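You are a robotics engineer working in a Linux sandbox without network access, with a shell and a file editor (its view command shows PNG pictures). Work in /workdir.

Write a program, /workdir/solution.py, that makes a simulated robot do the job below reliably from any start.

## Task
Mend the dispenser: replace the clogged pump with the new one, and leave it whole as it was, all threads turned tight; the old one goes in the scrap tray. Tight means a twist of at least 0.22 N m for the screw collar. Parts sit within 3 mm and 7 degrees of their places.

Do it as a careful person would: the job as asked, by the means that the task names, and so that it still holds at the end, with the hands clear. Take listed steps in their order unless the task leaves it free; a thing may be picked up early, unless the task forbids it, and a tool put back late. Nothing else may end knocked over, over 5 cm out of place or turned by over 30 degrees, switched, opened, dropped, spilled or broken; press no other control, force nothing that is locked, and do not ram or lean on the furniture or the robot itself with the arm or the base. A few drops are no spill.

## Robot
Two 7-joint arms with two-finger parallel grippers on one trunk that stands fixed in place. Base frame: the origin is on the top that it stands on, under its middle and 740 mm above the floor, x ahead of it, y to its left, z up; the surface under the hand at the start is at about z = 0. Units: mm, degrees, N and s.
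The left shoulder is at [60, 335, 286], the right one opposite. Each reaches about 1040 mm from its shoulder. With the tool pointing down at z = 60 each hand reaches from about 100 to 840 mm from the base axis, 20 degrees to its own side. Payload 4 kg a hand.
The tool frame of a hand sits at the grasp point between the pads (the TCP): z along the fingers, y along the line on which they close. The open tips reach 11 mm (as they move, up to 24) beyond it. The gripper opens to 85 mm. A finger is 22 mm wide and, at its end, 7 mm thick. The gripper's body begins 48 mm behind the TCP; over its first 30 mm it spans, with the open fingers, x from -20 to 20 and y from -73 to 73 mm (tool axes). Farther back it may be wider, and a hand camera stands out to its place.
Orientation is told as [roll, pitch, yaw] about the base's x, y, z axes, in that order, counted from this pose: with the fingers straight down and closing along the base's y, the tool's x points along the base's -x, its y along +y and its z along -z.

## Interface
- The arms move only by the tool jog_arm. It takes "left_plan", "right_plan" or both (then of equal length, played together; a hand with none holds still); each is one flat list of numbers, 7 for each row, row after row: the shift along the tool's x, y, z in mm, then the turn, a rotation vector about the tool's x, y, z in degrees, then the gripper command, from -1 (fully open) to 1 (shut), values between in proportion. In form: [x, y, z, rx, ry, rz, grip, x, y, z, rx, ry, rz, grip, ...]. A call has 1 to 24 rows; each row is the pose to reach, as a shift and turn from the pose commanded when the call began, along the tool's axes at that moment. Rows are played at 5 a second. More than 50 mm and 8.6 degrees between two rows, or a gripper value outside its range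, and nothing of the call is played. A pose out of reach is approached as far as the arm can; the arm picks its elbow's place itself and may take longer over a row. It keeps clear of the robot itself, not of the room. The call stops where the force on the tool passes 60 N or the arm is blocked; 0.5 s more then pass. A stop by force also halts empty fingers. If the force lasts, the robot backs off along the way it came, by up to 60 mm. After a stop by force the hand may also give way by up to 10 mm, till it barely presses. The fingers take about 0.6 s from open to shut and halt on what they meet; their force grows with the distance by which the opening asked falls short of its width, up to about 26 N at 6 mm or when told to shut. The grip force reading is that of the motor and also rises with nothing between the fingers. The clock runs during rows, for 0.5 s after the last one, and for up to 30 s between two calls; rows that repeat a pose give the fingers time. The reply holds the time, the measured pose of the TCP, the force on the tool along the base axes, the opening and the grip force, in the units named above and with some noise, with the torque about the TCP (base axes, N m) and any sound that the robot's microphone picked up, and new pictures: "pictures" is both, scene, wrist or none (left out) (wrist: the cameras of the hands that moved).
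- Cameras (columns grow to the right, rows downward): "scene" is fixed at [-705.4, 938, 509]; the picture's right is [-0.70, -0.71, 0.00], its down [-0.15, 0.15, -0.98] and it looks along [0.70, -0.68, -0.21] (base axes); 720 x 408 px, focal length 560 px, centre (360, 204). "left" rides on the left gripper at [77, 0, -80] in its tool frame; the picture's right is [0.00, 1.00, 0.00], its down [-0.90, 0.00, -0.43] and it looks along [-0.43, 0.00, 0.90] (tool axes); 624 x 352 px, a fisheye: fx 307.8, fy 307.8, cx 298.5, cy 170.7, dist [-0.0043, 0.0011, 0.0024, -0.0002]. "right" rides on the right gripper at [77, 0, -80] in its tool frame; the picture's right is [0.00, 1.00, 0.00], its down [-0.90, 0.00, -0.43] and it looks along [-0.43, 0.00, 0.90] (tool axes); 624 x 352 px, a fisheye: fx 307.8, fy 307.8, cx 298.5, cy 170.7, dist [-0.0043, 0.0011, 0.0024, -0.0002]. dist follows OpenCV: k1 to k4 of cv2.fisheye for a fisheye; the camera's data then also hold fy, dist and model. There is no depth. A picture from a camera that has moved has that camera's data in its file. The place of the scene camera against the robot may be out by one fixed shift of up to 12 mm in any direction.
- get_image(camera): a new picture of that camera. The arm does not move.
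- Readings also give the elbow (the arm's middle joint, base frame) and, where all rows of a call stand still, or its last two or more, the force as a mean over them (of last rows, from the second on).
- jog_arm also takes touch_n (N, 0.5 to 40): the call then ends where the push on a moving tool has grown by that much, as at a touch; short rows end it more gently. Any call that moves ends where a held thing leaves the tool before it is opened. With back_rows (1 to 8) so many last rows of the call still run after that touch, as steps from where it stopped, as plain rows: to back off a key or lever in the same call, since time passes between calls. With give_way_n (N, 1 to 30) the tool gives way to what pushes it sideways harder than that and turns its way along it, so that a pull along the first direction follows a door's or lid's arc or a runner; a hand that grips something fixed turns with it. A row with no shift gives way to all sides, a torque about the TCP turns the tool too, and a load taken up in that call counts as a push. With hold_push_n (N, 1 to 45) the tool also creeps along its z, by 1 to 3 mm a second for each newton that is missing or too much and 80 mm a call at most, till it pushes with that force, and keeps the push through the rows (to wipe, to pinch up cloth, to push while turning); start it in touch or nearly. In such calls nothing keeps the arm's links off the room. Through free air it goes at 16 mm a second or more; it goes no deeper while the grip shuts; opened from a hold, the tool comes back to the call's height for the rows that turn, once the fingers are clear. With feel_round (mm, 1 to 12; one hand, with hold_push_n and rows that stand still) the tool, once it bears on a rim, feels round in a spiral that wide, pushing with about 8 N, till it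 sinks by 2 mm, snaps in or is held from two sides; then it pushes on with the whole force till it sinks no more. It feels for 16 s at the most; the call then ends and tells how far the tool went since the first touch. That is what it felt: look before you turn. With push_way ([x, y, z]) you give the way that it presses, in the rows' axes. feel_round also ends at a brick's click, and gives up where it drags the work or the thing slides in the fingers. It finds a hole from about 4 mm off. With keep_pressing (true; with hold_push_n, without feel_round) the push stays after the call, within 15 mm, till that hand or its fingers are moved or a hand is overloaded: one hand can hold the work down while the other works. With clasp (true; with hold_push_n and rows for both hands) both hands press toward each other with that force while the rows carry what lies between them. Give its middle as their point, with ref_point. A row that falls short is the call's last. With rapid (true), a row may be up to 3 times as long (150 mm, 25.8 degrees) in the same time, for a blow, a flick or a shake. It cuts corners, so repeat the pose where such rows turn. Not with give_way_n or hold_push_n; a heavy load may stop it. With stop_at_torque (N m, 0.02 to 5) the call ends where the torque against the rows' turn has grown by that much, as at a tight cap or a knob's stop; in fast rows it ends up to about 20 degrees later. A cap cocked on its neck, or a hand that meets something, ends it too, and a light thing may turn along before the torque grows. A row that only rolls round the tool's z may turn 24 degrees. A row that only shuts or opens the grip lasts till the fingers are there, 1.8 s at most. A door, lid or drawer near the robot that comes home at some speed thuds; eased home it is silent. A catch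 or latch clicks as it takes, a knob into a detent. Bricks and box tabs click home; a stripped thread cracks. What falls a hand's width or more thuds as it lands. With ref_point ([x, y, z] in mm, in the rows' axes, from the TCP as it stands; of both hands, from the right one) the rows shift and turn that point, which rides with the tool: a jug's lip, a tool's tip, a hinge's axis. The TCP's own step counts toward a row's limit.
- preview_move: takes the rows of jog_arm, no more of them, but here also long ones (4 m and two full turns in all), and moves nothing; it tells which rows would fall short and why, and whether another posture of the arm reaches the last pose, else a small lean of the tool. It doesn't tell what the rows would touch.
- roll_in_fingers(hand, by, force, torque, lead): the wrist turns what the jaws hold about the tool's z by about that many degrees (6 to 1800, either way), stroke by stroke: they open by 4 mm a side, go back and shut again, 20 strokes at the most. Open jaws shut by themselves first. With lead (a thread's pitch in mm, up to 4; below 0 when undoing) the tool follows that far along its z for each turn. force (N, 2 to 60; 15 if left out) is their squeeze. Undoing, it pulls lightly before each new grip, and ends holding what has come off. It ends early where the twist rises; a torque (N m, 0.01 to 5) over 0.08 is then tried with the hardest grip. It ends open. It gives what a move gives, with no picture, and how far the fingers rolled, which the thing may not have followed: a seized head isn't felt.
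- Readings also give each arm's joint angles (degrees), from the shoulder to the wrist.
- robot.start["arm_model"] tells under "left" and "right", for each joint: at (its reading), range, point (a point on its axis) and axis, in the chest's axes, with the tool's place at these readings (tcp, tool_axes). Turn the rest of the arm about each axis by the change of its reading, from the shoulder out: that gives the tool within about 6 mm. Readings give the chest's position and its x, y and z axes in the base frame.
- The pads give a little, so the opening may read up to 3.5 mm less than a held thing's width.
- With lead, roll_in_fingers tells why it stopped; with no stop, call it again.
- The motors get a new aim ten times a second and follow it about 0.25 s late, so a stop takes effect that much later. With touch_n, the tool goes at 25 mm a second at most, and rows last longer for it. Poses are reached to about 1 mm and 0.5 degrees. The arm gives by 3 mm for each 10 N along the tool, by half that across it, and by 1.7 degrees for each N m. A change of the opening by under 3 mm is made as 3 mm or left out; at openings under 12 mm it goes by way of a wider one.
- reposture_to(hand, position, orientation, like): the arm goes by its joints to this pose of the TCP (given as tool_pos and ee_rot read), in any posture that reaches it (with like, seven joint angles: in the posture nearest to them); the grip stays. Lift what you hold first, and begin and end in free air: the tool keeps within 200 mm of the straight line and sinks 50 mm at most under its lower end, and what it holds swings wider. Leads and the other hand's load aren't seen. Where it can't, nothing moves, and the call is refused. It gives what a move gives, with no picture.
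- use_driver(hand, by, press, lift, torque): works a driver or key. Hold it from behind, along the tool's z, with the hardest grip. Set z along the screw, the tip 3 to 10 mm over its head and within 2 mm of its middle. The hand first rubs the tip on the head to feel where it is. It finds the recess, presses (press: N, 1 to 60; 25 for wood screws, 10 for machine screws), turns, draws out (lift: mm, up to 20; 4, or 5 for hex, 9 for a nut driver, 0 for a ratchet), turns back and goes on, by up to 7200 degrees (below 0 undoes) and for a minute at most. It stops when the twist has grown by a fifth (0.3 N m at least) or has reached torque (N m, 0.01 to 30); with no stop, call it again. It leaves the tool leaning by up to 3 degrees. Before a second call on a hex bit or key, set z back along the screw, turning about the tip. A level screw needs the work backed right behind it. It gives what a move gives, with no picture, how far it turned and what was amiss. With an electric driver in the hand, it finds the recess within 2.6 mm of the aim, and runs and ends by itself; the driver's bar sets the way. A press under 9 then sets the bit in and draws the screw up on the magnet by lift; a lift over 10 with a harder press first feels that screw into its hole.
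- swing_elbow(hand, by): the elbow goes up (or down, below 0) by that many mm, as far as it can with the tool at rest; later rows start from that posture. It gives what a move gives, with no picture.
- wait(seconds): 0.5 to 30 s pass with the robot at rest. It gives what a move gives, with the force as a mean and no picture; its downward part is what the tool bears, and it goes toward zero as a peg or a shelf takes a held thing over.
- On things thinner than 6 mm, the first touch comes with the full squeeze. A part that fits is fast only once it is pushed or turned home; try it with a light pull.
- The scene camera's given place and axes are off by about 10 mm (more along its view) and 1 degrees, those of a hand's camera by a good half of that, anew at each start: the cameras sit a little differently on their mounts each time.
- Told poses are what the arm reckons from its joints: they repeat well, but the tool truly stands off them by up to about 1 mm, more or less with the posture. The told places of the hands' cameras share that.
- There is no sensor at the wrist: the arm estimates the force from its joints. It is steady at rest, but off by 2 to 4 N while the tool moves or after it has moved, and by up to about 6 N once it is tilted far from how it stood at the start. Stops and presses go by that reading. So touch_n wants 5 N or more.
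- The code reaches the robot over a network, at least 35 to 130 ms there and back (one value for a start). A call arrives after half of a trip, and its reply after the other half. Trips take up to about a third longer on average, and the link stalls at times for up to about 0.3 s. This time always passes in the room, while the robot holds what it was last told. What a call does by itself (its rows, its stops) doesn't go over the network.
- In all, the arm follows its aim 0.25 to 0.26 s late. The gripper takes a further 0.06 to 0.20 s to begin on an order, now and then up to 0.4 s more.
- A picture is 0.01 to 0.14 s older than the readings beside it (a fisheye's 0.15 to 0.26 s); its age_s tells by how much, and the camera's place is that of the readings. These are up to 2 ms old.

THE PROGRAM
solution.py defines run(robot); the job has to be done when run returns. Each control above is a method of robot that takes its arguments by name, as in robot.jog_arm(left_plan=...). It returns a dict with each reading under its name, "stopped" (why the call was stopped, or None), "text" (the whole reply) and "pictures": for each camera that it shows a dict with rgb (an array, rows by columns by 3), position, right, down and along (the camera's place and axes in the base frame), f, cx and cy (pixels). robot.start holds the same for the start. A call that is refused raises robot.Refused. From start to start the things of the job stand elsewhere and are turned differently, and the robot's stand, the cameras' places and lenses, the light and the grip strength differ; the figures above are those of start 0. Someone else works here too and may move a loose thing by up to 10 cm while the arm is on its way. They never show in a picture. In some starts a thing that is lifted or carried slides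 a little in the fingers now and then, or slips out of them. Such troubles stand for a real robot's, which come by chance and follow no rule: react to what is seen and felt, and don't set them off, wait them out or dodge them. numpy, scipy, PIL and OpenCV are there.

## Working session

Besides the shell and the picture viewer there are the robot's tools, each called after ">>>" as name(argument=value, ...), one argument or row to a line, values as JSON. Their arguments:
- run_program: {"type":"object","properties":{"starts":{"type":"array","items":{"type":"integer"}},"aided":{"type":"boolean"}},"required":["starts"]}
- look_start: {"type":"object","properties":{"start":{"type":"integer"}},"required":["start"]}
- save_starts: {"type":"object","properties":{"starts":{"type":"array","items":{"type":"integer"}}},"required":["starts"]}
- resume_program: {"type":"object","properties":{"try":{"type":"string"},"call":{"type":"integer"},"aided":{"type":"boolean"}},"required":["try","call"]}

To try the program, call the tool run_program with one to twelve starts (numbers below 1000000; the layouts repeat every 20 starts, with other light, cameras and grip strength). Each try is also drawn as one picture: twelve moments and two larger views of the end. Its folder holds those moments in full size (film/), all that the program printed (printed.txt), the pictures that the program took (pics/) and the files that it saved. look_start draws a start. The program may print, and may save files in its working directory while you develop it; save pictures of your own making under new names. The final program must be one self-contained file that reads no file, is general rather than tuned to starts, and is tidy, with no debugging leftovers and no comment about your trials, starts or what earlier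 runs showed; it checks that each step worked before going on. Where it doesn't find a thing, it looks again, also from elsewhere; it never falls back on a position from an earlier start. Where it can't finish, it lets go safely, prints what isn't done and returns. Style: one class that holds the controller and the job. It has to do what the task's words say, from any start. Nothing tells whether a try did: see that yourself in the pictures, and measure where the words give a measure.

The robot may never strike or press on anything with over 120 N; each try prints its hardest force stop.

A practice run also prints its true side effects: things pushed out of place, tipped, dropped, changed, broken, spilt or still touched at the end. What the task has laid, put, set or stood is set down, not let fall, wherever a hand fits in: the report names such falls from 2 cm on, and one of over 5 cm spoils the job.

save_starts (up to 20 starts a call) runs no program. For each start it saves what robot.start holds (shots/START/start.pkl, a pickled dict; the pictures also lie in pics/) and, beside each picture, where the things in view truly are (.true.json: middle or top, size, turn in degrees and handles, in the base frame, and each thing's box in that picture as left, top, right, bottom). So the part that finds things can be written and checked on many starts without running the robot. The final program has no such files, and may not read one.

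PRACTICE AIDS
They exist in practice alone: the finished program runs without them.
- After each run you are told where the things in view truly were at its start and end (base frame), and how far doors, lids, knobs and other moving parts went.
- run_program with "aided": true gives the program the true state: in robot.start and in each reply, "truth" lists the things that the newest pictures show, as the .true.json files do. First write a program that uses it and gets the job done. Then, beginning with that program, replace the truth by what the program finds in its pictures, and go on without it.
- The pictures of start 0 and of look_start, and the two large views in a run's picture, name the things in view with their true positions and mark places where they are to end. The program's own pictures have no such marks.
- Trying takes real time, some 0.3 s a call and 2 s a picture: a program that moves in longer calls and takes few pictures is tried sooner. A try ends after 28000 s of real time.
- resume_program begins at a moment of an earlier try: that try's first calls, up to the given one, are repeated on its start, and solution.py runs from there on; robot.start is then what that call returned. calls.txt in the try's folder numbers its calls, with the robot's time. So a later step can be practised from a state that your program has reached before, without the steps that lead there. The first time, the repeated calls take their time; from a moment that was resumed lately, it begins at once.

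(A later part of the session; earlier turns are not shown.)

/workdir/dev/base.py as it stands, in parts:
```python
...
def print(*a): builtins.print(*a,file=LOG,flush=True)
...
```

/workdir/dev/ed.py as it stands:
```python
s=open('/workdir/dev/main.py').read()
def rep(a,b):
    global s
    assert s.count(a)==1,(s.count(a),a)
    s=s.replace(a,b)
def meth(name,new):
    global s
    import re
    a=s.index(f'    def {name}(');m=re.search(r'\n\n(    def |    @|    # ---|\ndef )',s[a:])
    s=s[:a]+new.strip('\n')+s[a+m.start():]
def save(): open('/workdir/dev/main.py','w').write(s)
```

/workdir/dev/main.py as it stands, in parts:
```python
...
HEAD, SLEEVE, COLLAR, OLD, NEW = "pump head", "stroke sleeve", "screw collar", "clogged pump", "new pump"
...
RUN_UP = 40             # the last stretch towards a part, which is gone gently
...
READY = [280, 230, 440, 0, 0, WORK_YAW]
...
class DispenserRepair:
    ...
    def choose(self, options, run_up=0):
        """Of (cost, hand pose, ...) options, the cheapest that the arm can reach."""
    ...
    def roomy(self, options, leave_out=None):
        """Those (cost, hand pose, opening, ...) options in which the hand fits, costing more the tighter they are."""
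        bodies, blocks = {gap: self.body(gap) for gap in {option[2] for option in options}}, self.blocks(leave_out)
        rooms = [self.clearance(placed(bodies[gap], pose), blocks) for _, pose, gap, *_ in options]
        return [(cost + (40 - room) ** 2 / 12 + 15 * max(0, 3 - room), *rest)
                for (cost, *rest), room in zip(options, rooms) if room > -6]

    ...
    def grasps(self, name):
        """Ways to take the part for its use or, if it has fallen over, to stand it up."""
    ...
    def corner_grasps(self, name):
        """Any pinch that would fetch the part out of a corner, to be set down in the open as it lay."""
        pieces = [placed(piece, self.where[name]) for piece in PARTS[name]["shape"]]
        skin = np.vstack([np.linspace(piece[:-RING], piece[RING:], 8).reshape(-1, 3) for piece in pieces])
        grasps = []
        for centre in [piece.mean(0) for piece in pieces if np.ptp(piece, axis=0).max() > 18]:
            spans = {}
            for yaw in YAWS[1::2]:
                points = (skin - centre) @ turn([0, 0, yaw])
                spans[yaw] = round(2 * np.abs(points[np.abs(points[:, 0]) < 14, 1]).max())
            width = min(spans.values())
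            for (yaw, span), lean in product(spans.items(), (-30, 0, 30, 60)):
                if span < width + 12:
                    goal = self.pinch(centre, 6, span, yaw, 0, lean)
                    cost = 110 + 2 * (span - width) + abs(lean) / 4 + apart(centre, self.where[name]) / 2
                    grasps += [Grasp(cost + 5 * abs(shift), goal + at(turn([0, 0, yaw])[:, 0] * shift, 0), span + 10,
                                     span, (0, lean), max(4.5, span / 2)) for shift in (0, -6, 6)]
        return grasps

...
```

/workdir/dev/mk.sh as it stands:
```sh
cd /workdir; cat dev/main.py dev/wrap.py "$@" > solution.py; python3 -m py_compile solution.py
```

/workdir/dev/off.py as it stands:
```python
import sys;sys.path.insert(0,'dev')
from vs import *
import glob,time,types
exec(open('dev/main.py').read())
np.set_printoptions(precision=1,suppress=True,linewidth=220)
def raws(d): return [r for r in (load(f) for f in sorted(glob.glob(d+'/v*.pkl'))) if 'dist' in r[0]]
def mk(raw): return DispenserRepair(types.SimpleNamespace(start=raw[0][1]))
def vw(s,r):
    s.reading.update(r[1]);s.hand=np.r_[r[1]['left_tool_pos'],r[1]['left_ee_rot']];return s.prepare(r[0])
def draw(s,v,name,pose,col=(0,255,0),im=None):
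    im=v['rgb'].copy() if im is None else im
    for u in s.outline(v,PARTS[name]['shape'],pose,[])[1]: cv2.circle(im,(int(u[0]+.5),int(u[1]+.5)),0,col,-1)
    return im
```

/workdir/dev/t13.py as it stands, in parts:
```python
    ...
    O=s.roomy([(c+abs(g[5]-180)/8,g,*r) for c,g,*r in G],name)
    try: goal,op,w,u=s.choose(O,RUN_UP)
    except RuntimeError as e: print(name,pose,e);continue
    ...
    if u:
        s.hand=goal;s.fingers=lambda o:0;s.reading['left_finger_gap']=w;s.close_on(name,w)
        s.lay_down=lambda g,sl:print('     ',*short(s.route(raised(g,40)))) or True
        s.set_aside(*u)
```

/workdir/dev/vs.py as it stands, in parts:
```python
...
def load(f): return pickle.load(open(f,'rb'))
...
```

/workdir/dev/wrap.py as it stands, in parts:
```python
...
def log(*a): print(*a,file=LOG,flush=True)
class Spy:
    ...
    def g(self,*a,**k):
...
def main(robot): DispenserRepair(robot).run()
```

>>> run_program(
  starts=[48,49,50,51,52,53,54,55,56,57],
  aided=true,
)

```text
start 48: the program ran to its end; ended at 584 s after 432 calls; force stops 0; side effects: none; picture: runs/024_start48/film.png
truly, at the start (base frame, mm): new pump middle [194.0, 305.0, 116.0], turned -90.0 degrees; stroke sleeve middle [154.0, 105.0, 173.0], turned -90.0 degrees; pump head middle [127.0, 105.0, 218.0], turned -90.0 degrees; screw collar middle [154.0, 105.0, 146.0], turned -90.0 degrees; clogged pump middle [154.0, 105.0, 123.0], turned -90.0 degrees; scrap tray top [134.0, -195.0, 4.0], turned -90.0 degrees; leaflet middle [393.0, -165.0, 133.0], turned -90.0 degrees
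truly, at the end (base frame, mm): new pump middle [194.0, 305.0, 116.0], turned -90.0 degrees; stroke sleeve middle [360.0, 151.0, 10.0], turned 0.0 degrees; pump head middle [303.0, 225.0, 16.0], turned -91.0 degrees; screw collar middle [611.0, 408.0, -690.0], turned -171.0 degrees; clogged pump middle [153.0, 106.0, 123.0], turned -90.0 degrees; scrap tray top [134.0, -195.0, 4.0], turned -90.0 degrees; leaflet middle [393.0, -165.0, 133.0], turned -90.0 degrees; slow hardener can middle [153.0, 106.0, 79.0], turned -90.0 degrees
drops {('screw collar', 1): 179.32721041622375, ('screw collar', 2): 245.724455634509}
Trying again: the screw collar slipped out of the fingers.
Trying again: the screw collar is nowhere to be seen.
Trying again: the screw collar is nowhere to be seen.
Trying again: the screw collar is nowhere to be seen.
Trying again: the screw collar is nowhere to be seen.
Trying again: the screw collar is nowhere to be seen.
Trying again: the screw collar is nowhere to be seen.
Stopped: the screw collar is nowhere to be seen. Not done: take off the screw collar; lay the clogged pump in the scrap tray; put in the new pump; screw the collar tight; put the stroke sleeve back; put the pump head back.

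start 49: the program ran to its end; ended at 773 s after 519 calls; force stops 0; side effects: none; picture: runs/024_start49/film.png
truly, at the start (base frame, mm): new pump middle [194.0, 305.0, 116.0], turned -90.0 degrees; stroke sleeve middle [154.0, 105.0, 173.0], turned -90.0 degrees; pump head middle [127.0, 105.0, 218.0], turned -90.0 degrees; screw collar middle [154.0, 105.0, 146.0], turned -90.0 degrees; clogged pump middle [154.0, 105.0, 123.0], turned -90.0 degrees; scrap tray top [134.0, -195.0, 4.0], turned -90.0 degrees; leaflet middle [393.0, -165.0, 133.0], turned -90.0 degrees
truly, at the end (base frame, mm): new pump middle [155.0, 105.0, 122.0], turned -170.0 degrees; stroke sleeve middle [155.0, 106.0, 173.0], turned -89.0 degrees; pump head middle [128.0, 106.0, 218.0], turned -91.0 degrees; screw collar middle [154.0, 106.0, 146.0], turned 32.0 degrees; clogged pump middle [139.0, -195.0, 18.0], turned 86.0 degrees; scrap tray top [134.0, -195.0, 4.0], turned -90.0 degrees; leaflet middle [393.0, -165.0, 133.0], turned -90.0 degrees; slow hardener can middle [154.0, 106.0, 79.0], turned -90.0 degrees
drops {('pump head', 2): 199.27672296468626, ('screw collar', 1): 118.09157278665622}
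Trying again: the screw collar slipped out of the fingers.
Trying again: the pump head slipped out of the fingers.
Trying again: the pump head doesn't sit as it did.
The dispenser is mended.

start 50: the program ran to its end; ended at 783 s after 481 calls; force stops 0; side effects: none; picture: runs/024_start50/film.png
truly, at the start (base frame, mm): new pump middle [194.0, 305.0, 116.0], turned -90.0 degrees; stroke sleeve middle [154.0, 105.0, 173.0], turned -90.0 degrees; pump head middle [127.0, 105.0, 218.0], turned -90.0 degrees; screw collar middle [154.0, 105.0, 146.0], turned -90.0 degrees; clogged pump middle [154.0, 105.0, 123.0], turned -90.0 degrees; scrap tray top [134.0, -195.0, 4.0], turned -90.0 degrees; leaflet middle [393.0, -165.0, 133.0], turned -90.0 degrees
truly, at the end (base frame, mm): new pump middle [154.0, 105.0, 122.0], turned -170.0 degrees; stroke sleeve middle [154.0, 105.0, 173.0], turned 133.0 degrees; pump head middle [127.0, 105.0, 218.0], turned -90.0 degrees; screw collar middle [154.0, 105.0, 146.0], turned -132.0 degrees; clogged pump middle [137.0, -196.0, 18.0], turned 86.0 degrees; scrap tray top [134.0, -195.0, 4.0], turned -90.0 degrees; leaflet middle [393.0, -165.0, 133.0], turned -90.0 degrees; slow hardener can middle [154.0, 105.0, 79.0], turned -91.0 degrees
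drops {('pump head', 1): 273.72472520580055, ('stroke sleeve', 1): 163.00058161597102}
Trying again: the pump head slipped out of the fingers.
Trying again: the stroke sleeve slipped out of the fingers.
The dispenser is mended.

start 51: the program ran to its end; ended at 817 s after 536 calls; force stops 0; side effects: none; picture: runs/024_start51/film.png
truly, at the start (base frame, mm): new pump middle [194.0, 305.0, 116.0], turned -90.0 degrees; stroke sleeve middle [154.0, 105.0, 173.0], turned -90.0 degrees; pump head middle [127.0, 105.0, 218.0], turned -90.0 degrees; screw collar middle [154.0, 105.0, 146.0], turned -90.0 degrees; clogged pump middle [154.0, 105.0, 123.0], turned -90.0 degrees; scrap tray top [134.0, -195.0, 4.0], turned -90.0 degrees; leaflet middle [393.0, -165.0, 133.0], turned -90.0 degrees
truly, at the end (base frame, mm): new pump middle [155.0, 105.0, 122.0], turned -141.0 degrees; stroke sleeve middle [155.0, 104.0, 173.0], turned -80.0 degrees; pump head middle [128.0, 105.0, 218.0], turned -90.0 degrees; screw collar middle [154.0, 105.0, 146.0], turned -27.0 degrees; clogged pump middle [135.0, -201.0, 18.0], turned 86.0 degrees; scrap tray top [134.0, -195.0, 4.0], turned -90.0 degrees; leaflet middle [396.0, -165.0, 133.0], turned -91.0 degrees; slow hardener can middle [154.0, 105.0, 79.0], turned -91.0 degrees
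drops {('stroke sleeve', 1): 240.52014097628881, ('pump head', 2): 62.79344577208121}
Trying again: the stroke sleeve slipped out of the fingers.
Trying again: the pump head slipped out of the fingers.
The dispenser is mended.

start 52: the program ran to its end; ended at 782 s after 514 calls; force stops 0; side effects: none; picture: runs/024_start52/film.png
truly, at the start (base frame, mm): new pump middle [194.0, 305.0, 116.0], turned -90.0 degrees; stroke sleeve middle [154.0, 105.0, 173.0], turned -90.0 degrees; pump head middle [127.0, 105.0, 218.0], turned -90.0 degrees; screw collar middle [154.0, 105.0, 146.0], turned -90.0 degrees; clogged pump middle [154.0, 105.0, 123.0], turned -90.0 degrees; scrap tray top [134.0, -195.0, 4.0], turned -90.0 degrees; leaflet middle [393.0, -165.0, 133.0], turned -90.0 degrees
truly, at the end (base frame, mm): new pump middle [155.0, 105.0, 122.0], turned -147.0 degrees; stroke sleeve middle [155.0, 106.0, 173.0], turned -126.0 degrees; pump head middle [128.0, 105.0, 218.0], turned -89.0 degrees; screw collar middle [154.0, 105.0, 146.0], turned -25.0 degrees; clogged pump middle [138.0, -199.0, 18.0], turned 86.0 degrees; scrap tray top [134.0, -195.0, 4.0], turned -90.0 degrees; leaflet middle [393.0, -165.0, 133.0], turned -90.0 degrees; slow hardener can middle [154.0, 105.0, 79.0], turned -91.0 degrees
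drops {('stroke sleeve', 2): 387.75565374403834, ('new pump', 1): 135.27155874208196}
Trying again: the new pump slipped out of the fingers.
Trying again: the stroke sleeve slipped out of the fingers.
The dispenser is mended.

start 53: the program ran to its end; ended at 840 s after 539 calls; force stops 0; side effects: none; picture: runs/024_start53/film.png
truly, at the start (base frame, mm): new pump middle [194.0, 305.0, 116.0], turned -90.0 degrees; stroke sleeve middle [154.0, 105.0, 173.0], turned -90.0 degrees; pump head middle [127.0, 105.0, 218.0], turned -90.0 degrees; screw collar middle [154.0, 105.0, 146.0], turned -90.0 degrees; clogged pump middle [154.0, 105.0, 123.0], turned -90.0 degrees; scrap tray top [134.0, -195.0, 4.0], turned -90.0 degrees; leaflet middle [393.0, -165.0, 133.0], turned -90.0 degrees
truly, at the end (base frame, mm): new pump middle [154.0, 105.0, 122.0], turned -143.0 degrees; stroke sleeve middle [155.0, 106.0, 173.0], turned -34.0 degrees; pump head middle [127.0, 105.0, 218.0], turned -89.0 degrees; screw collar middle [155.0, 105.0, 146.0], turned -13.0 degrees; clogged pump middle [139.0, -187.0, 18.0], turned 83.0 degrees; scrap tray top [134.0, -195.0, 4.0], turned -90.0 degrees; leaflet middle [393.0, -165.0, 133.0], turned -90.0 degrees; slow hardener can middle [155.0, 105.0, 79.0], turned -90.0 degrees
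drops {('pump head', 2): 171.1995814420408, ('stroke sleeve', 2): 308.6898220240451}
Trying again: the stroke sleeve slipped out of the fingers.
Trying again: the pump head slipped out of the fingers.
The dispenser is mended.

start 54: the program ran to its end; ended at 835 s after 557 calls; force stops 0; side effects: none; picture: runs/024_start54/film.png
truly, at the start (base frame, mm): new pump middle [194.0, 305.0, 116.0], turned -90.0 degrees; stroke sleeve middle [154.0, 105.0, 173.0], turned -90.0 degrees; pump head middle [127.0, 105.0, 218.0], turned -90.0 degrees; screw collar middle [154.0, 105.0, 146.0], turned -90.0 degrees; clogged pump middle [154.0, 105.0, 123.0], turned -90.0 degrees; scrap tray top [134.0, -195.0, 4.0], turned -90.0 degrees; leaflet middle [393.0, -165.0, 133.0], turned -90.0 degrees
truly, at the end (base frame, mm): new pump middle [154.0, 105.0, 122.0], turned 161.0 degrees; stroke sleeve middle [155.0, 104.0, 173.0], turned -13.0 degrees; pump head middle [127.0, 104.0, 218.0], turned -90.0 degrees; screw collar middle [154.0, 105.0, 146.0], turned -25.0 degrees; clogged pump middle [137.0, -194.0, 18.0], turned 83.0 degrees; scrap tray top [134.0, -195.0, 4.0], turned -90.0 degrees; leaflet middle [393.0, -165.0, 133.0], turned -90.0 degrees; slow hardener can middle [154.0, 105.0, 79.0], turned -91.0 degrees
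drops {('stroke sleeve', 1): 82.04802866885345, ('pump head', 2): 154.81644308941932}
Trying again: the stroke sleeve slipped out of the fingers.
Trying again: the pump head slipped out of the fingers.
The dispenser is mended.

start 55: the program ran to its end; ended at 942 s after 587 calls; force stops 0; side effects: none; picture: runs/024_start55/film.png
truly, at the start (base frame, mm): new pump middle [194.0, 305.0, 116.0], turned -90.0 degrees; stroke sleeve middle [154.0, 105.0, 173.0], turned -90.0 degrees; pump head middle [127.0, 105.0, 218.0], turned -90.0 degrees; screw collar middle [154.0, 105.0, 146.0], turned -90.0 degrees; clogged pump middle [154.0, 105.0, 123.0], turned -90.0 degrees; scrap tray top [134.0, -195.0, 4.0], turned -90.0 degrees; leaflet middle [393.0, -165.0, 133.0], turned -90.0 degrees
truly, at the end (base frame, mm): new pump middle [154.0, 104.0, 122.0], turned -131.0 degrees; stroke sleeve middle [154.0, 104.0, 173.0], turned -89.0 degrees; pump head middle [127.0, 105.0, 218.0], turned -91.0 degrees; screw collar middle [154.0, 105.0, 146.0], turned -74.0 degrees; clogged pump middle [139.0, -193.0, 18.0], turned 85.0 degrees; scrap tray top [134.0, -195.0, 4.0], turned -90.0 degrees; leaflet middle [393.0, -165.0, 133.0], turned -90.0 degrees; slow hardener can middle [154.0, 105.0, 79.0], turned -91.0 degrees
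drops {('new pump', 1): 181.89567361263167, ('pump head', 1): 87.06240543106274}
Trying again: the pump head slipped out of the fingers.
Trying again: the new pump slipped out of the fingers.
The dispenser is mended.

start 56: the program ran to its end; ended at 478 s after 299 calls; force stops 0; side effects: none; picture: runs/024_start56/film.png
truly, at the start (base frame, mm): new pump middle [194.0, 305.0, 116.0], turned -90.0 degrees; stroke sleeve middle [154.0, 105.0, 173.0], turned -90.0 degrees; pump head middle [127.0, 105.0, 218.0], turned -90.0 degrees; screw collar middle [154.0, 105.0, 146.0], turned -90.0 degrees; clogged pump middle [154.0, 105.0, 123.0], turned -90.0 degrees; scrap tray top [134.0, -195.0, 4.0], turned -90.0 degrees; leaflet middle [393.0, -165.0, 133.0], turned -90.0 degrees
truly, at the end (base frame, mm): new pump middle [154.0, 105.0, 123.0], turned -90.0 degrees; stroke sleeve middle [369.0, 144.0, 11.0], turned -77.0 degrees; pump head middle [308.0, 170.0, 16.0], turned -105.0 degrees; screw collar middle [236.0, 141.0, 24.0], turned -91.0 degrees; clogged pump middle [138.0, -205.0, 18.0], turned 88.0 degrees; scrap tray top [134.0, -195.0, 4.0], turned -90.0 degrees; leaflet middle [393.0, -165.0, 133.0], turned -90.0 degrees; slow hardener can middle [154.0, 106.0, 79.0], turned -90.0 degrees
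drops {('stroke sleeve', 1): 139.8594772738631, ('screw collar', 1): 102.029852969349}
Trying again: the stroke sleeve slipped out of the fingers.
Trying again: the screw collar slipped out of the fingers.
Trying again: the hand has no way to get there.
Trying again: the hand has no way to get there.
Trying again: the hand has no way to get there.
Trying again: the hand has no way to get there.
Trying again: the hand has no way to get there.
Trying again: the hand has no way to get there.
Trying again: the hand has no way to get there.
Stopped: the hand has no way to get there. Not done: screw the collar tight; put the stroke sleeve back; put the pump head back.

start 57: the program ran to its end; ended at 835 s after 527 calls; force stops 0; side effects: none; picture: runs/024_start57/film.png
truly, at the start (base frame, mm): new pump middle [194.0, 305.0, 116.0], turned -90.0 degrees; stroke sleeve middle [154.0, 105.0, 173.0], turned -90.0 degrees; pump head middle [127.0, 105.0, 218.0], turned -90.0 degrees; screw collar middle [154.0, 105.0, 146.0], turned -90.0 degrees; clogged pump middle [154.0, 105.0, 123.0], turned -90.0 degrees; scrap tray top [134.0, -195.0, 4.0], turned -90.0 degrees; leaflet middle [393.0, -165.0, 133.0], turned -90.0 degrees
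truly, at the end (base frame, mm): new pump middle [154.0, 105.0, 122.0], turned 130.0 degrees; stroke sleeve middle [153.0, 104.0, 173.0], turned -135.0 degrees; pump head middle [127.0, 105.0, 218.0], turned -90.0 degrees; screw collar middle [154.0, 105.0, 146.0], turned -4.0 degrees; clogged pump middle [139.0, -190.0, 18.0], turned 83.0 degrees; scrap tray top [134.0, -195.0, 4.0], turned -90.0 degrees; leaflet middle [393.0, -165.0, 133.0], turned -90.0 degrees; slow hardener can middle [154.0, 105.0, 79.0], turned -91.0 degrees
drops {('pump head', 2): 275.9767335025662, ('stroke sleeve', 1): 367.2756370160073}
Trying again: the stroke sleeve slipped out of the fingers.
Trying again: the pump head slipped out of the fingers.
The dispenser is mended.
```

```bash
cd /workdir; sed -n '/== screw_on_collar/,$p' runs/024_start56/log.txt | grep -v "fit_part" | sed -E 's/ q \[[^]]*\]//; s/array//g; s/  */ /g; s/(pic v[0-9]+).*(.screw collar[^)]*).*/\1 \2/' | cut -c1-200 | head -22
```

```text
== screw_on_collar [] call 218 t 377.2
 #219 preview every row is in reach
 - choose [] -> (([245.5, 141.1, 208.7, 0. , 0. , 180. ]),) cpu 0.0
 #220 379.2 jog_a [245.3, 141.2, 253.7] [-0.1, -0.2, -179.9] F [-3.4, 0.2, -0.6] Tz 0.08 gap 60.8 0.0 
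 #221 380.3 jog_a [245.1, 140.8, 208.6] [-0.1, -0.2, -179.9] F [-0.1, 1.5, -0.7] Tz 0.3 gap 60.8 0.1 
 #223 pic v031 'screw collar', [236.0, 141.0, 24.0], -91.0, 90
 - recognise ['screw collar'] -> [245. 140.9 25.4 -0.1 88.7 180.2] cpu 0.6
 #224 preview every row is in reach
 - choose [] -> (([245. , 140.9, 99.3, 0. , 0. , 180. ]),) cpu 0.0
 #225 383.7 jog_a [245.2, 141.0, 99.2] [-0.1, -0.3, -179.8] F [-2.7, -0.8, -1.1] Tz 0.3 gap 60.8 0.0 
 #227 pic v032 'screw collar', [236.0, 141.0, 24.0], -91.0, 90
 - recognise ['screw collar'] -> [245.2 141. 24.6 -0.1 89.7 180.3] cpu 0.8
 - find ['screw collar'] -> [245.2 141. 24.6 -0.1 89.7 180.3] cpu 1.6
!! screw_on_collar the hand has no way to get there
 #228 388.6 jog_a [243.8, 142.4, 439.8] [0.2, 0.1, -179.9] F [-2.3, 1.7, -1.1] Tz 0.03 gap 60.8 0.0 
 #229 390.3 repos {'position': [280, 230, 440], 'orientation': [0, 0, 180], 'like': [0, 0, -20, 95, 0, 85, -20]} [279.7, 230.5, 439.9] [0.2, 0.2, -179.8] F [-1.8, 0.2, -0.7] Tz 0.09 gap 60.8 0.0 
== screw_on_collar [] call 229 t 390.3
 #230 preview every row is in reach
 - choose [] -> (([245.2, 141. , 208.2, 0. , 0. , 180. ]),) cpu 0.0
 #231 392.7 jog_a [243.9, 141.4, 207.7] [-0.4, -0.5, 179.7] F [-0.4, 0.5, -1.0] Tz 0.19 gap 60.8 0.1 
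 #233 pic v033 'screw collar', [236.0, 141.0, 24.0], -91.0, 90
 - recognise ['screw collar'] -> [244.9 141.1 25. -0.1 88.8 180.2] cpu 0.6
```

```bash
cd /workdir && python3 - <<'E'
exec(open('dev/ed.py').read())
rep("if span < width + 12:","if span < min(3 * width, width + 32):")
save()
E
cat > dev/t20.py <<'E'
exec(open('dev/off.py').read())
d='runs/024_start56'
raw=raws(d);s=mk(raw);vars(s).update(load(d+'/state229.pkl'))
s.robot.preview_move=lambda **k:dict(text='every row is in reach')
name=COLLAR;s.hand=np.array(READY,float);s.reading['left_finger_gap']=60;t=time.time()
G=s.grasps(name)+s.corner_grasps(name)
O=s.roomy([(c+abs(g[5]-180)/8,g,*r) for c,g,*r in G],name)
print(len(G),len(O),s.choose(O,RUN_UP),time.time()-t)
E
python3 dev/t20.py; sed -i 's/goal,op,w,u=s.choose/goal,op,w,u,pl=s.choose/; s/s.close_on(name,w)/s.close_on(name,w,pl);s.set_down=u/; s/s.set_aside(\*u)/s.set_aside()/' dev/t13.py; python3 dev/t13.py | grep -v "^    " | cut -c1-200
```

```text
256 36 (array([241.4, 140.9,  38. ,   0. , -30. , 180. ]), 57, 47, (0, -30), 23.5) 0.18291568756103516
{'pump head': [345.0, 166.0, 1.0], 'stroke sleeve': [389.0, 240.0, 0.0], 'screw collar': [155.0, 105.0, 137.0], 'clogged pump': [167.0, -197.0, 23.0], 'new pump': [155.0, 105.0, 150.0]}
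pump head [235, 231, 31, 180, 0, 204] 612 39 t 0.4 [249. 226.  36.   0. -30. 160.] 47 37 (0, -30) room 3
stroke sleeve [167, 194, 0, 0, 0, 0] the hand has no way to get there
pump head [435, 88, 12, 80, 8, 122] 580 122 t 0.4 [422. 152.  28.   0.  30. 120.] 35 25 (0, 30) room 26
pump head [473, 100, 0, 0, 0, 115] 514 59 t 0.3 [444. 153.  39.   0. -30. 320.] 31 21 (0, -30) room 24
stroke sleeve [199.7, -114.5, 11.5, 0, 88, 44] 256 133 t 0.3 [ 207. -108.   30.    0.    0.  100.] 38 28 (0, 0) room 9
stroke sleeve [424, 75, 0, 0, 0, 0] 295 15 t 0.2 [422.  84.  28.   0. -30. 280.] 31 21 (0, -30) room 11
clogged pump [200, -178, 20, 0, 84, 37] 722 304 t 0.6 [ 201. -177.   37.    0.    0.  240.] 44 34 (0, 0) room 11
screw collar [150, -10, 23.5, 0, 90, 30] 254 49 t 0.3 [160.  -4.  42.   0.   0. 120.] 33 23 (0, 0) room 15
new pump [240, 200, 17, 0, 84, 100] 578 84 t 0.4 [234. 233.  37.   0. -30. 100.] 22 12 (0, -30) room 6
stroke sleeve [85, -10, 10.5, 0, 90, 90] 256 2 t 0.2 [ 99.  -5.  28.   0. -30. 160.] 36 26 (0, -30) room 1<sys>:0: UserWarning: Gimbal lock detected. Setting third angle to zero since it is not possible to uniquely determine all angles.
```

```bash
cd /workdir && sh dev/mk.sh; cp dev/main.py dev/main_v25.py
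```

```text
(no output)
```

>>> run_program(
  starts=[58,59,60,61,62,63,64,65,66,67,68,69],
  aided=true,
)

```text
start 58: the program ran to its end; ended at 639 s after 400 calls; force stops 0; side effects: none; picture: runs/025_start58/film.png
truly, at the start (base frame, mm): new pump middle [194.0, 305.0, 116.0], turned -90.0 degrees; stroke sleeve middle [154.0, 105.0, 173.0], turned -90.0 degrees; pump head middle [127.0, 105.0, 218.0], turned -90.0 degrees; screw collar middle [154.0, 105.0, 146.0], turned -90.0 degrees; clogged pump middle [154.0, 105.0, 123.0], turned -90.0 degrees; scrap tray top [134.0, -195.0, 4.0], turned -90.0 degrees; leaflet middle [393.0, -165.0, 133.0], turned -90.0 degrees
truly, at the end (base frame, mm): new pump middle [154.0, 106.0, 122.0], turned -149.0 degrees; stroke sleeve middle [155.0, 105.0, 173.0], turned -90.0 degrees; pump head middle [128.0, 105.0, 218.0], turned -90.0 degrees; screw collar middle [154.0, 105.0, 146.0], turned -75.0 degrees; clogged pump middle [139.0, -203.0, 18.0], turned 87.0 degrees; scrap tray top [134.0, -195.0, 4.0], turned -90.0 degrees; leaflet middle [393.0, -165.0, 133.0], turned -90.0 degrees; slow hardener can middle [154.0, 105.0, 79.0], turned -91.0 degrees
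The dispenser is mended.

start 59: the program ran to its end; ended at 655 s after 396 calls; force stops 0; side effects: none; picture: runs/025_start59/film.png
truly, at the start (base frame, mm): new pump middle [194.0, 305.0, 116.0], turned -90.0 degrees; stroke sleeve middle [154.0, 105.0, 173.0], turned -90.0 degrees; pump head middle [127.0, 105.0, 218.0], turned -90.0 degrees; screw collar middle [154.0, 105.0, 146.0], turned -90.0 degrees; clogged pump middle [154.0, 105.0, 123.0], turned -90.0 degrees; scrap tray top [134.0, -195.0, 4.0], turned -90.0 degrees; leaflet middle [393.0, -165.0, 133.0], turned -90.0 degrees
truly, at the end (base frame, mm): new pump middle [155.0, 105.0, 122.0], turned 178.0 degrees; stroke sleeve middle [155.0, 105.0, 173.0], turned 10.0 degrees; pump head middle [128.0, 105.0, 218.0], turned -91.0 degrees; screw collar middle [154.0, 105.0, 146.0], turned 16.0 degrees; clogged pump middle [141.0, -195.0, 18.0], turned 86.0 degrees; scrap tray top [134.0, -195.0, 4.0], turned -90.0 degrees; leaflet middle [393.0, -165.0, 133.0], turned -90.0 degrees; slow hardener can middle [154.0, 105.0, 79.0], turned -91.0 degrees
Trying again: the stroke sleeve slipped out of the fingers.
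The dispenser is mended.

start 60: the program ran to its end; ended at 635 s after 396 calls; force stops 0; side effects: none; picture: runs/025_start60/film.png
truly, at the start (base frame, mm): new pump middle [194.0, 305.0, 116.0], turned -90.0 degrees; stroke sleeve middle [154.0, 105.0, 173.0], turned -90.0 degrees; pump head middle [127.0, 105.0, 218.0], turned -90.0 degrees; screw collar middle [154.0, 105.0, 146.0], turned -90.0 degrees; clogged pump middle [154.0, 105.0, 123.0], turned -90.0 degrees; scrap tray top [134.0, -195.0, 4.0], turned -90.0 degrees; leaflet middle [382.0, -186.0, 133.0], turned -90.0 degrees
truly, at the end (base frame, mm): new pump middle [154.0, 104.0, 122.0], turned -118.0 degrees; stroke sleeve middle [154.0, 104.0, 173.0], turned -71.0 degrees; pump head middle [127.0, 105.0, 218.0], turned -91.0 degrees; screw collar middle [154.0, 105.0, 146.0], turned -151.0 degrees; clogged pump middle [136.0, -197.0, 18.0], turned 85.0 degrees; scrap tray top [134.0, -195.0, 4.0], turned -90.0 degrees; leaflet middle [382.0, -186.0, 133.0], turned -90.0 degrees; slow hardener can middle [154.0, 105.0, 79.0], turned -91.0 degrees
The dispenser is mended.

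start 61: the program ran to its end; ended at 647 s after 381 calls; force stops 0; side effects: none; picture: runs/025_start61/film.png
truly, at the start (base frame, mm): new pump middle [194.0, 305.0, 116.0], turned -90.0 degrees; stroke sleeve middle [154.0, 105.0, 173.0], turned -90.0 degrees; pump head middle [127.0, 105.0, 218.0], turned -90.0 degrees; screw collar middle [154.0, 105.0, 146.0], turned -90.0 degrees; clogged pump middle [154.0, 105.0, 123.0], turned -90.0 degrees; scrap tray top [134.0, -195.0, 4.0], turned -90.0 degrees; leaflet middle [387.0, -141.0, 133.0], turned -89.0 degrees
truly, at the end (base frame, mm): new pump middle [154.0, 106.0, 122.0], turned 179.0 degrees; stroke sleeve middle [154.0, 106.0, 173.0], turned -60.0 degrees; pump head middle [127.0, 107.0, 218.0], turned -91.0 degrees; screw collar middle [154.0, 106.0, 146.0], turned -62.0 degrees; clogged pump middle [138.0, -195.0, 18.0], turned 86.0 degrees; scrap tray top [134.0, -195.0, 4.0], turned -90.0 degrees; leaflet middle [387.0, -141.0, 133.0], turned -89.0 degrees; slow hardener can middle [154.0, 106.0, 79.0], turned -90.0 degrees
The dispenser is mended.

start 62: the program ran to its end; ended at 640 s after 412 calls; force stops 0; side effects: none; picture: runs/025_start62/film.png
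truly, at the start (base frame, mm): new pump middle [194.0, 305.0, 116.0], turned -90.0 degrees; stroke sleeve middle [154.0, 105.0, 173.0], turned -90.0 degrees; pump head middle [127.0, 105.0, 218.0], turned -90.0 degrees; screw collar middle [154.0, 105.0, 146.0], turned -90.0 degrees; clogged pump middle [154.0, 105.0, 123.0], turned -90.0 degrees; scrap tray top [134.0, -195.0, 4.0], turned -90.0 degrees; leaflet middle [388.0, -188.0, 133.0], turned -89.0 degrees
truly, at the end (base frame, mm): new pump middle [154.0, 106.0, 122.0], turned -68.0 degrees; stroke sleeve middle [154.0, 107.0, 173.0], turned -80.0 degrees; pump head middle [127.0, 106.0, 218.0], turned -90.0 degrees; screw collar middle [154.0, 106.0, 146.0], turned -23.0 degrees; clogged pump middle [135.0, -195.0, 18.0], turned 86.0 degrees; scrap tray top [134.0, -195.0, 4.0], turned -90.0 degrees; leaflet middle [388.0, -188.0, 133.0], turned -89.0 degrees; slow hardener can middle [154.0, 106.0, 79.0], turned -90.0 degrees
Trying again: the pump head doesn't sit as it did.
The dispenser is mended.

start 63: the program ran to its end; ended at 684 s after 423 calls; force stops 0; side effects: none; picture: runs/025_start63/film.png
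truly, at the start (base frame, mm): new pump middle [194.0, 305.0, 116.0], turned -90.0 degrees; stroke sleeve middle [154.0, 105.0, 173.0], turned -90.0 degrees; pump head middle [127.0, 105.0, 218.0], turned -90.0 degrees; screw collar middle [154.0, 105.0, 146.0], turned -90.0 degrees; clogged pump middle [154.0, 105.0, 123.0], turned -90.0 degrees; scrap tray top [134.0, -195.0, 4.0], turned -90.0 degrees; leaflet middle [385.0, -182.0, 133.0], turned -89.0 degrees
truly, at the end (base frame, mm): new pump middle [154.0, 106.0, 122.0], turned -133.0 degrees; stroke sleeve middle [154.0, 106.0, 173.0], turned -89.0 degrees; pump head middle [127.0, 106.0, 218.0], turned -90.0 degrees; screw collar middle [154.0, 106.0, 146.0], turned -172.0 degrees; clogged pump middle [140.0, -189.0, 18.0], turned 83.0 degrees; scrap tray top [134.0, -195.0, 4.0], turned -90.0 degrees; leaflet middle [385.0, -182.0, 133.0], turned -89.0 degrees; slow hardener can middle [154.0, 106.0, 79.0], turned -90.0 degrees
Trying again: the pump head doesn't sit as it did.
The dispenser is mended.

start 64: the program ran to its end; ended at 631 s after 359 calls; force stops 0; side effects: none; picture: runs/025_start64/film.png
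truly, at the start (base frame, mm): new pump middle [194.0, 305.0, 116.0], turned -90.0 degrees; stroke sleeve middle [154.0, 105.0, 173.0], turned -90.0 degrees; pump head middle [127.0, 105.0, 218.0], turned -90.0 degrees; screw collar middle [154.0, 105.0, 146.0], turned -90.0 degrees; clogged pump middle [154.0, 105.0, 123.0], turned -90.0 degrees; scrap tray top [134.0, -195.0, 4.0], turned -90.0 degrees; leaflet middle [393.0, -165.0, 133.0], turned -90.0 degrees
truly, at the end (base frame, mm): new pump middle [154.0, 104.0, 122.0], turned 96.0 degrees; stroke sleeve middle [154.0, 104.0, 173.0], turned -60.0 degrees; pump head middle [127.0, 104.0, 218.0], turned -91.0 degrees; screw collar middle [154.0, 105.0, 146.0], turned 28.0 degrees; clogged pump middle [140.0, -190.0, 18.0], turned 83.0 degrees; scrap tray top [134.0, -195.0, 4.0], turned -90.0 degrees; leaflet middle [393.0, -165.0, 133.0], turned -90.0 degrees; slow hardener can middle [154.0, 105.0, 79.0], turned -91.0 degrees
The dispenser is mended.

start 65: the program ran to its end; ended at 648 s after 376 calls; force stops 0; side effects: none; picture: runs/025_start65/film.png
truly, at the start (base frame, mm): new pump middle [194.0, 305.0, 116.0], turned -90.0 degrees; stroke sleeve middle [154.0, 105.0, 173.0], turned -90.0 degrees; pump head middle [127.0, 105.0, 218.0], turned -90.0 degrees; screw collar middle [154.0, 105.0, 146.0], turned -90.0 degrees; clogged pump middle [154.0, 105.0, 123.0], turned -90.0 degrees; scrap tray top [134.0, -195.0, 4.0], turned -90.0 degrees; leaflet middle [393.0, -165.0, 133.0], turned -90.0 degrees
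truly, at the end (base frame, mm): new pump middle [155.0, 105.0, 122.0], turned 176.0 degrees; stroke sleeve middle [155.0, 105.0, 173.0], turned -60.0 degrees; pump head middle [128.0, 105.0, 218.0], turned -90.0 degrees; screw collar middle [154.0, 105.0, 146.0], turned -74.0 degrees; clogged pump middle [135.0, -199.0, 18.0], turned 87.0 degrees; scrap tray top [134.0, -195.0, 4.0], turned -90.0 degrees; leaflet middle [393.0, -165.0, 133.0], turned -90.0 degrees; slow hardener can middle [154.0, 105.0, 79.0], turned -91.0 degrees
The dispenser is mended.

start 66: the program ran to its end; ended at 628 s after 397 calls; force stops 0; side effects: none; picture: runs/025_start66/film.png
truly, at the start (base frame, mm): new pump middle [194.0, 305.0, 116.0], turned -90.0 degrees; stroke sleeve middle [154.0, 105.0, 173.0], turned -90.0 degrees; pump head middle [127.0, 105.0, 218.0], turned -90.0 degrees; screw collar middle [154.0, 105.0, 146.0], turned -90.0 degrees; clogged pump middle [154.0, 105.0, 123.0], turned -90.0 degrees; scrap tray top [134.0, -195.0, 4.0], turned -90.0 degrees; leaflet middle [393.0, -165.0, 133.0], turned -90.0 degrees
truly, at the end (base frame, mm): new pump middle [154.0, 104.0, 122.0], turned -132.0 degrees; stroke sleeve middle [154.0, 105.0, 173.0], turned -69.0 degrees; pump head middle [127.0, 105.0, 218.0], turned -90.0 degrees; screw collar middle [154.0, 105.0, 146.0], turned -73.0 degrees; clogged pump middle [138.0, -196.0, 18.0], turned 86.0 degrees; scrap tray top [134.0, -195.0, 4.0], turned -90.0 degrees; leaflet middle [393.0, -165.0, 133.0], turned -90.0 degrees; slow hardener can middle [154.0, 105.0, 79.0], turned -91.0 degrees
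The dispenser is mended.

start 67: the program ran to its end; ended at 702 s after 429 calls; force stops 0; side effects: none; picture: runs/025_start67/film.png
truly, at the start (base frame, mm): new pump middle [194.0, 305.0, 116.0], turned -90.0 degrees; stroke sleeve middle [154.0, 105.0, 173.0], turned -90.0 degrees; pump head middle [127.0, 105.0, 218.0], turned -90.0 degrees; screw collar middle [154.0, 105.0, 146.0], turned -90.0 degrees; clogged pump middle [154.0, 105.0, 123.0], turned -90.0 degrees; scrap tray top [134.0, -195.0, 4.0], turned -90.0 degrees; leaflet middle [393.0, -165.0, 133.0], turned -90.0 degrees
truly, at the end (base frame, mm): new pump middle [154.0, 106.0, 122.0], turned 37.0 degrees; stroke sleeve middle [154.0, 106.0, 173.0], turned -90.0 degrees; pump head middle [127.0, 106.0, 218.0], turned -90.0 degrees; screw collar middle [154.0, 105.0, 146.0], turned 119.0 degrees; clogged pump middle [139.0, -202.0, 18.0], turned 87.0 degrees; scrap tray top [134.0, -195.0, 4.0], turned -90.0 degrees; leaflet middle [393.0, -165.0, 133.0], turned -90.0 degrees; slow hardener can middle [154.0, 105.0, 79.0], turned -91.0 degrees
Trying again: the new pump slipped out of the fingers.
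The dispenser is mended.

start 68: the program ran to its end; ended at 669 s after 432 calls; force stops 0; side effects: none; picture: runs/025_start68/film.png
truly, at the start (base frame, mm): new pump middle [194.0, 305.0, 116.0], turned -90.0 degrees; stroke sleeve middle [154.0, 105.0, 173.0], turned -90.0 degrees; pump head middle [127.0, 105.0, 218.0], turned -90.0 degrees; screw collar middle [154.0, 105.0, 146.0], turned -90.0 degrees; clogged pump middle [154.0, 105.0, 123.0], turned -90.0 degrees; scrap tray top [134.0, -195.0, 4.0], turned -90.0 degrees; leaflet middle [393.0, -165.0, 133.0], turned -90.0 degrees
truly, at the end (base frame, mm): new pump middle [154.0, 105.0, 122.0], turned -145.0 degrees; stroke sleeve middle [155.0, 106.0, 173.0], turned -59.0 degrees; pump head middle [128.0, 105.0, 218.0], turned -89.0 degrees; screw collar middle [154.0, 105.0, 146.0], turned -31.0 degrees; clogged pump middle [141.0, -197.0, 18.0], turned 86.0 degrees; scrap tray top [134.0, -195.0, 4.0], turned -90.0 degrees; leaflet middle [393.0, -165.0, 133.0], turned -90.0 degrees; slow hardener can middle [154.0, 105.0, 79.0], turned -91.0 degrees
Trying again: the clogged pump slipped out of the fingers.
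The dispenser is mended.

start 69: the program ran to its end; ended at 614 s after 358 calls; force stops 0; side effects: none; picture: runs/025_start69/film.png
truly, at the start (base frame, mm): new pump middle [194.0, 305.0, 116.0], turned -90.0 degrees; stroke sleeve middle [154.0, 105.0, 173.0], turned -90.0 degrees; pump head middle [127.0, 105.0, 218.0], turned -90.0 degrees; screw collar middle [154.0, 105.0, 146.0], turned -90.0 degrees; clogged pump middle [154.0, 105.0, 123.0], turned -90.0 degrees; scrap tray top [134.0, -195.0, 4.0], turned -90.0 degrees; leaflet middle [393.0, -165.0, 133.0], turned -90.0 degrees
truly, at the end (base frame, mm): new pump middle [155.0, 105.0, 122.0], turned -150.0 degrees; stroke sleeve middle [156.0, 105.0, 173.0], turned -59.0 degrees; pump head middle [128.0, 105.0, 218.0], turned -90.0 degrees; screw collar middle [154.0, 105.0, 146.0], turned -70.0 degrees; clogged pump middle [138.0, -202.0, 18.0], turned 87.0 degrees; scrap tray top [134.0, -195.0, 4.0], turned -90.0 degrees; leaflet middle [393.0, -165.0, 133.0], turned -90.0 degrees; slow hardener can middle [154.0, 105.0, 79.0], turned -90.0 degrees
The dispenser is mended.
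```

```bash
cd /workdir; python3 - <<'E'
import re,glob,numpy as np
for d in sorted(glob.glob('runs/025*')):
    t=open(d+'/log.txt').read()
    F=[(np.linalg.norm(eval(m.group(2))),m.group(1)) for m in re.finditer(r'#(\d+) .* F (\[.*?\])',t)]
    g=max(float(m.group(1)) for m in re.finditer(r'gap [\d.]+ ([\d.]+)',t))
    print(d[5:],'Fmax %.0f @%s'%max(F),'grip',g,'nips',[round(float(x),2) for x in re.findall(r'nip_up .* -> (\S+)',t)],'head yaw',[round(float(x.split()[-1])%360,1) for x in re.findall(r"find \['pump head'\] -> \[(.*?)\]",t)],'feel',t.count('feel_round'))
E
sed -n '/== refit ..pump head/,$p' runs/025_start62/log.txt | grep -v "fit_part\|recogn\|preview\|choose" | sed -n '/reach_round/,$p' | sed -E 's/ q \[[^]]*\]//; s/array//g; s/  */ /g; s/(pic v[0-9]+).*(.pump head[^)]*).*/\1 \2/;s/row ([0-9]+) .*/TOUCH/' | cut -c1-170 | head -16
```

```text
025_start58 Fmax 4 @273 grip 38.4 nips [0.02, 0.04, 0.77, 0.82] head yaw [180.0, 190.1, 179.8] feel 0
025_start59 Fmax 5 @243 grip 36.7 nips [0.77, 0.68] head yaw [180.1, 78.2, 351.3, 179.5] feel 0
025_start60 Fmax 8 @138 grip 40.4 nips [0.01, 0.47, 0.54] head yaw [180.0, 179.8, 179.5] feel 0
025_start61 Fmax 5 @268 grip 22.5 nips [0.56, 0.49] head yaw [179.9, 178.0, 179.0] feel 0
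025_start62 Fmax 6 @283 grip 27.4 nips [0.02, 0.48, 0.5] head yaw [180.0, 178.4, 183.4, 183.7, 180.5] feel 0
025_start63 Fmax 5 @380 grip 26.5 nips [0.11, 0.55, 0.56] head yaw [179.9, 178.7, 184.2, 184.3, 179.6] feel 0
025_start64 Fmax 9 @300 grip 38.5 nips [0.57, 0.55] head yaw [180.0, 184.9, 179.4] feel 1
025_start65 Fmax 4 @268 grip 29.8 nips [0.08, 0.68, 0.77] head yaw [179.8, 187.4, 179.9] feel 0
025_start66 Fmax 6 @292 grip 27.5 nips [0.02, 0.03, 0.66, 0.67] head yaw [179.8, 179.1, 179.7] feel 0
025_start67 Fmax 6 @311 grip 35.4 nips [0.01, 0.62, 0.72] head yaw [179.9, 147.4, 180.3] feel 0
025_start68 Fmax 5 @334 grip 38.4 nips [-0.06, 0.01, -0.01, 0.62, 0.45] head yaw [179.7, 179.9, 180.2] feel 0
025_start69 Fmax 10 @343 grip 45.7 nips [0.53, 0.83] head yaw [179.9, 179.4, 180.0] feel 1
 - reach_round ['pump head', ([344.5, 165.8, 33.5, 0. , 0. , 178.4])] -> True cpu 0.0
 #364 579.2 jog_a [345.0, 165.4, 33.8] [-0.1, 0.2, 178.5] F [-0.4, 0.8, 2.9] Tz 0.23 gap 31.7 26.7 
 - close_on ['pump head', 32, 4.5] -> True hold [ 0.5 -0.3 -33.5 0.2 0.1 -0. ] cpu 0.0
 #365 580.2 jog_a [345.4, 164.9, 70.8] [0.0, 0.2, 178.5] F [-0.3, -0.1, -1.1] Tz 0.16 gap 31.7 26.7 
 #366 581.2 jog_a [297.6, 151.0, 69.4] [0.0, 0.1, 179.0] F [0.4, 1.7, 0.8] Tz 0.09 gap 31.7 27.0 
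 #367 583.3 jog_a [296.8, 151.4, 269.1] [0.0, 0.1, 179.0] F [-0.5, 1.5, 0.9] Tz 0.06 gap 31.7 26.8 
 #368 585.1 jog_a [154.2, 107.7, 268.5] [-0.1, -0.1, -179.9] F [1.2, -0.4, 0.0] Tz 0.19 gap 31.7 27.0 
 #369 586.0 jog_a [154.8, 107.3, 261.9] [0.3, 0.2, -179.9] F [-0.4, 1.3, 3.2] Tz 0.12 gap 31.7 27.2 
 #370 589.0 jog_a {'touch_n': 5} [153.9, 106.6, 246.4] [0.4, 0.0, -179.9] F [-2.7, -1.6, 3.7] Tz 0.24 gap 31.7 27.0 
 #371 592.0 jog_a {'touch_n': 7} [154.1, 106.1, 236.0] [0.2, 0.2, -179.9] F [-0.3, 0.2, 3.8] Tz 0.15 gap 31.7 26.8 TOUCH
 #372 593.3 jog_a [154.1, 106.1, 235.9] [0.2, 0.2, -179.9] F [0.3, 0.4, 2.9] Tz 0.14 gap 50.0 0.1 
 #373 594.7 jog_a [154.5, 106.9, 285.9] [0.1, -0.1, -179.9] F [-0.1, 0.1, 0.1] Tz 0.2 gap 50.0 0.2 
 #374 595.8 jog_a [154.5, 106.8, 285.9] [0.1, -0.1, -179.9] F [-0.2, -0.1, 0.3] Tz 0.21 gap 60.1 0.1 
 #376 598.1 jog_a [154.0, 106.2, 270.0] [-0.4, -0.1, -130.0] F [-0.4, -0.1, 2.8] Tz 0.21 gap 60.1 0.0 
 #378 pic v042 'pump head', [127.0, 104.0, 218.0], -86.0, 2
 #380 602.3 jog_a [154.2, 107.4, 271.5] [-0.4, 0.0, 150.1] F [-1.0, 0.8, 2.1] Tz -0.01 gap 60.1 0.2 
```

```bash
cd /workdir; awk 'length>120{print FNR": "$0}' dev/main.py; python3 -m pyflakes dev/main.py 2>&1 | head; python3 - <<'E'
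import re
s=open('/workdir/dev/main.py').read()
for n in re.findall(r'def (\w+)',s)+re.findall(r'^([A-Z_]+) =',s,re.M)+sorted(set(re.findall(r'self\.(\w+) =',s))):
    if len(re.findall(r'\b'+n+r'\b',s))<2: print('unused',n)
E
```

```text
427:         _, self.clearing = self.peak(distance_transform_edt(bare) * CELL - 0.2 * np.linalg.norm(GRID - SHOULDER[:2], axis=-1))
667:         return at(xy, 0, max(range(0, 360, 2), key=lambda yaw: self.mapped(orange, placed(nozzle, at(xy, 0, yaw))).sum()))
814:             return [Grasp(12 - lean, pinch((33, 0, 23.3), 5, 7.5, yaw, -lean * sense * way), 24, 7.5, (55 * sense * way, 0))
938:             options = [(abs(wrap(yaw - SIDE_YAW - 180 * (pitch > 0))) / 2, self.carrying(at(seat, seat[2], yaw, 0, pitch)))
python3.13: No module named pyflakes
unused __init__
```

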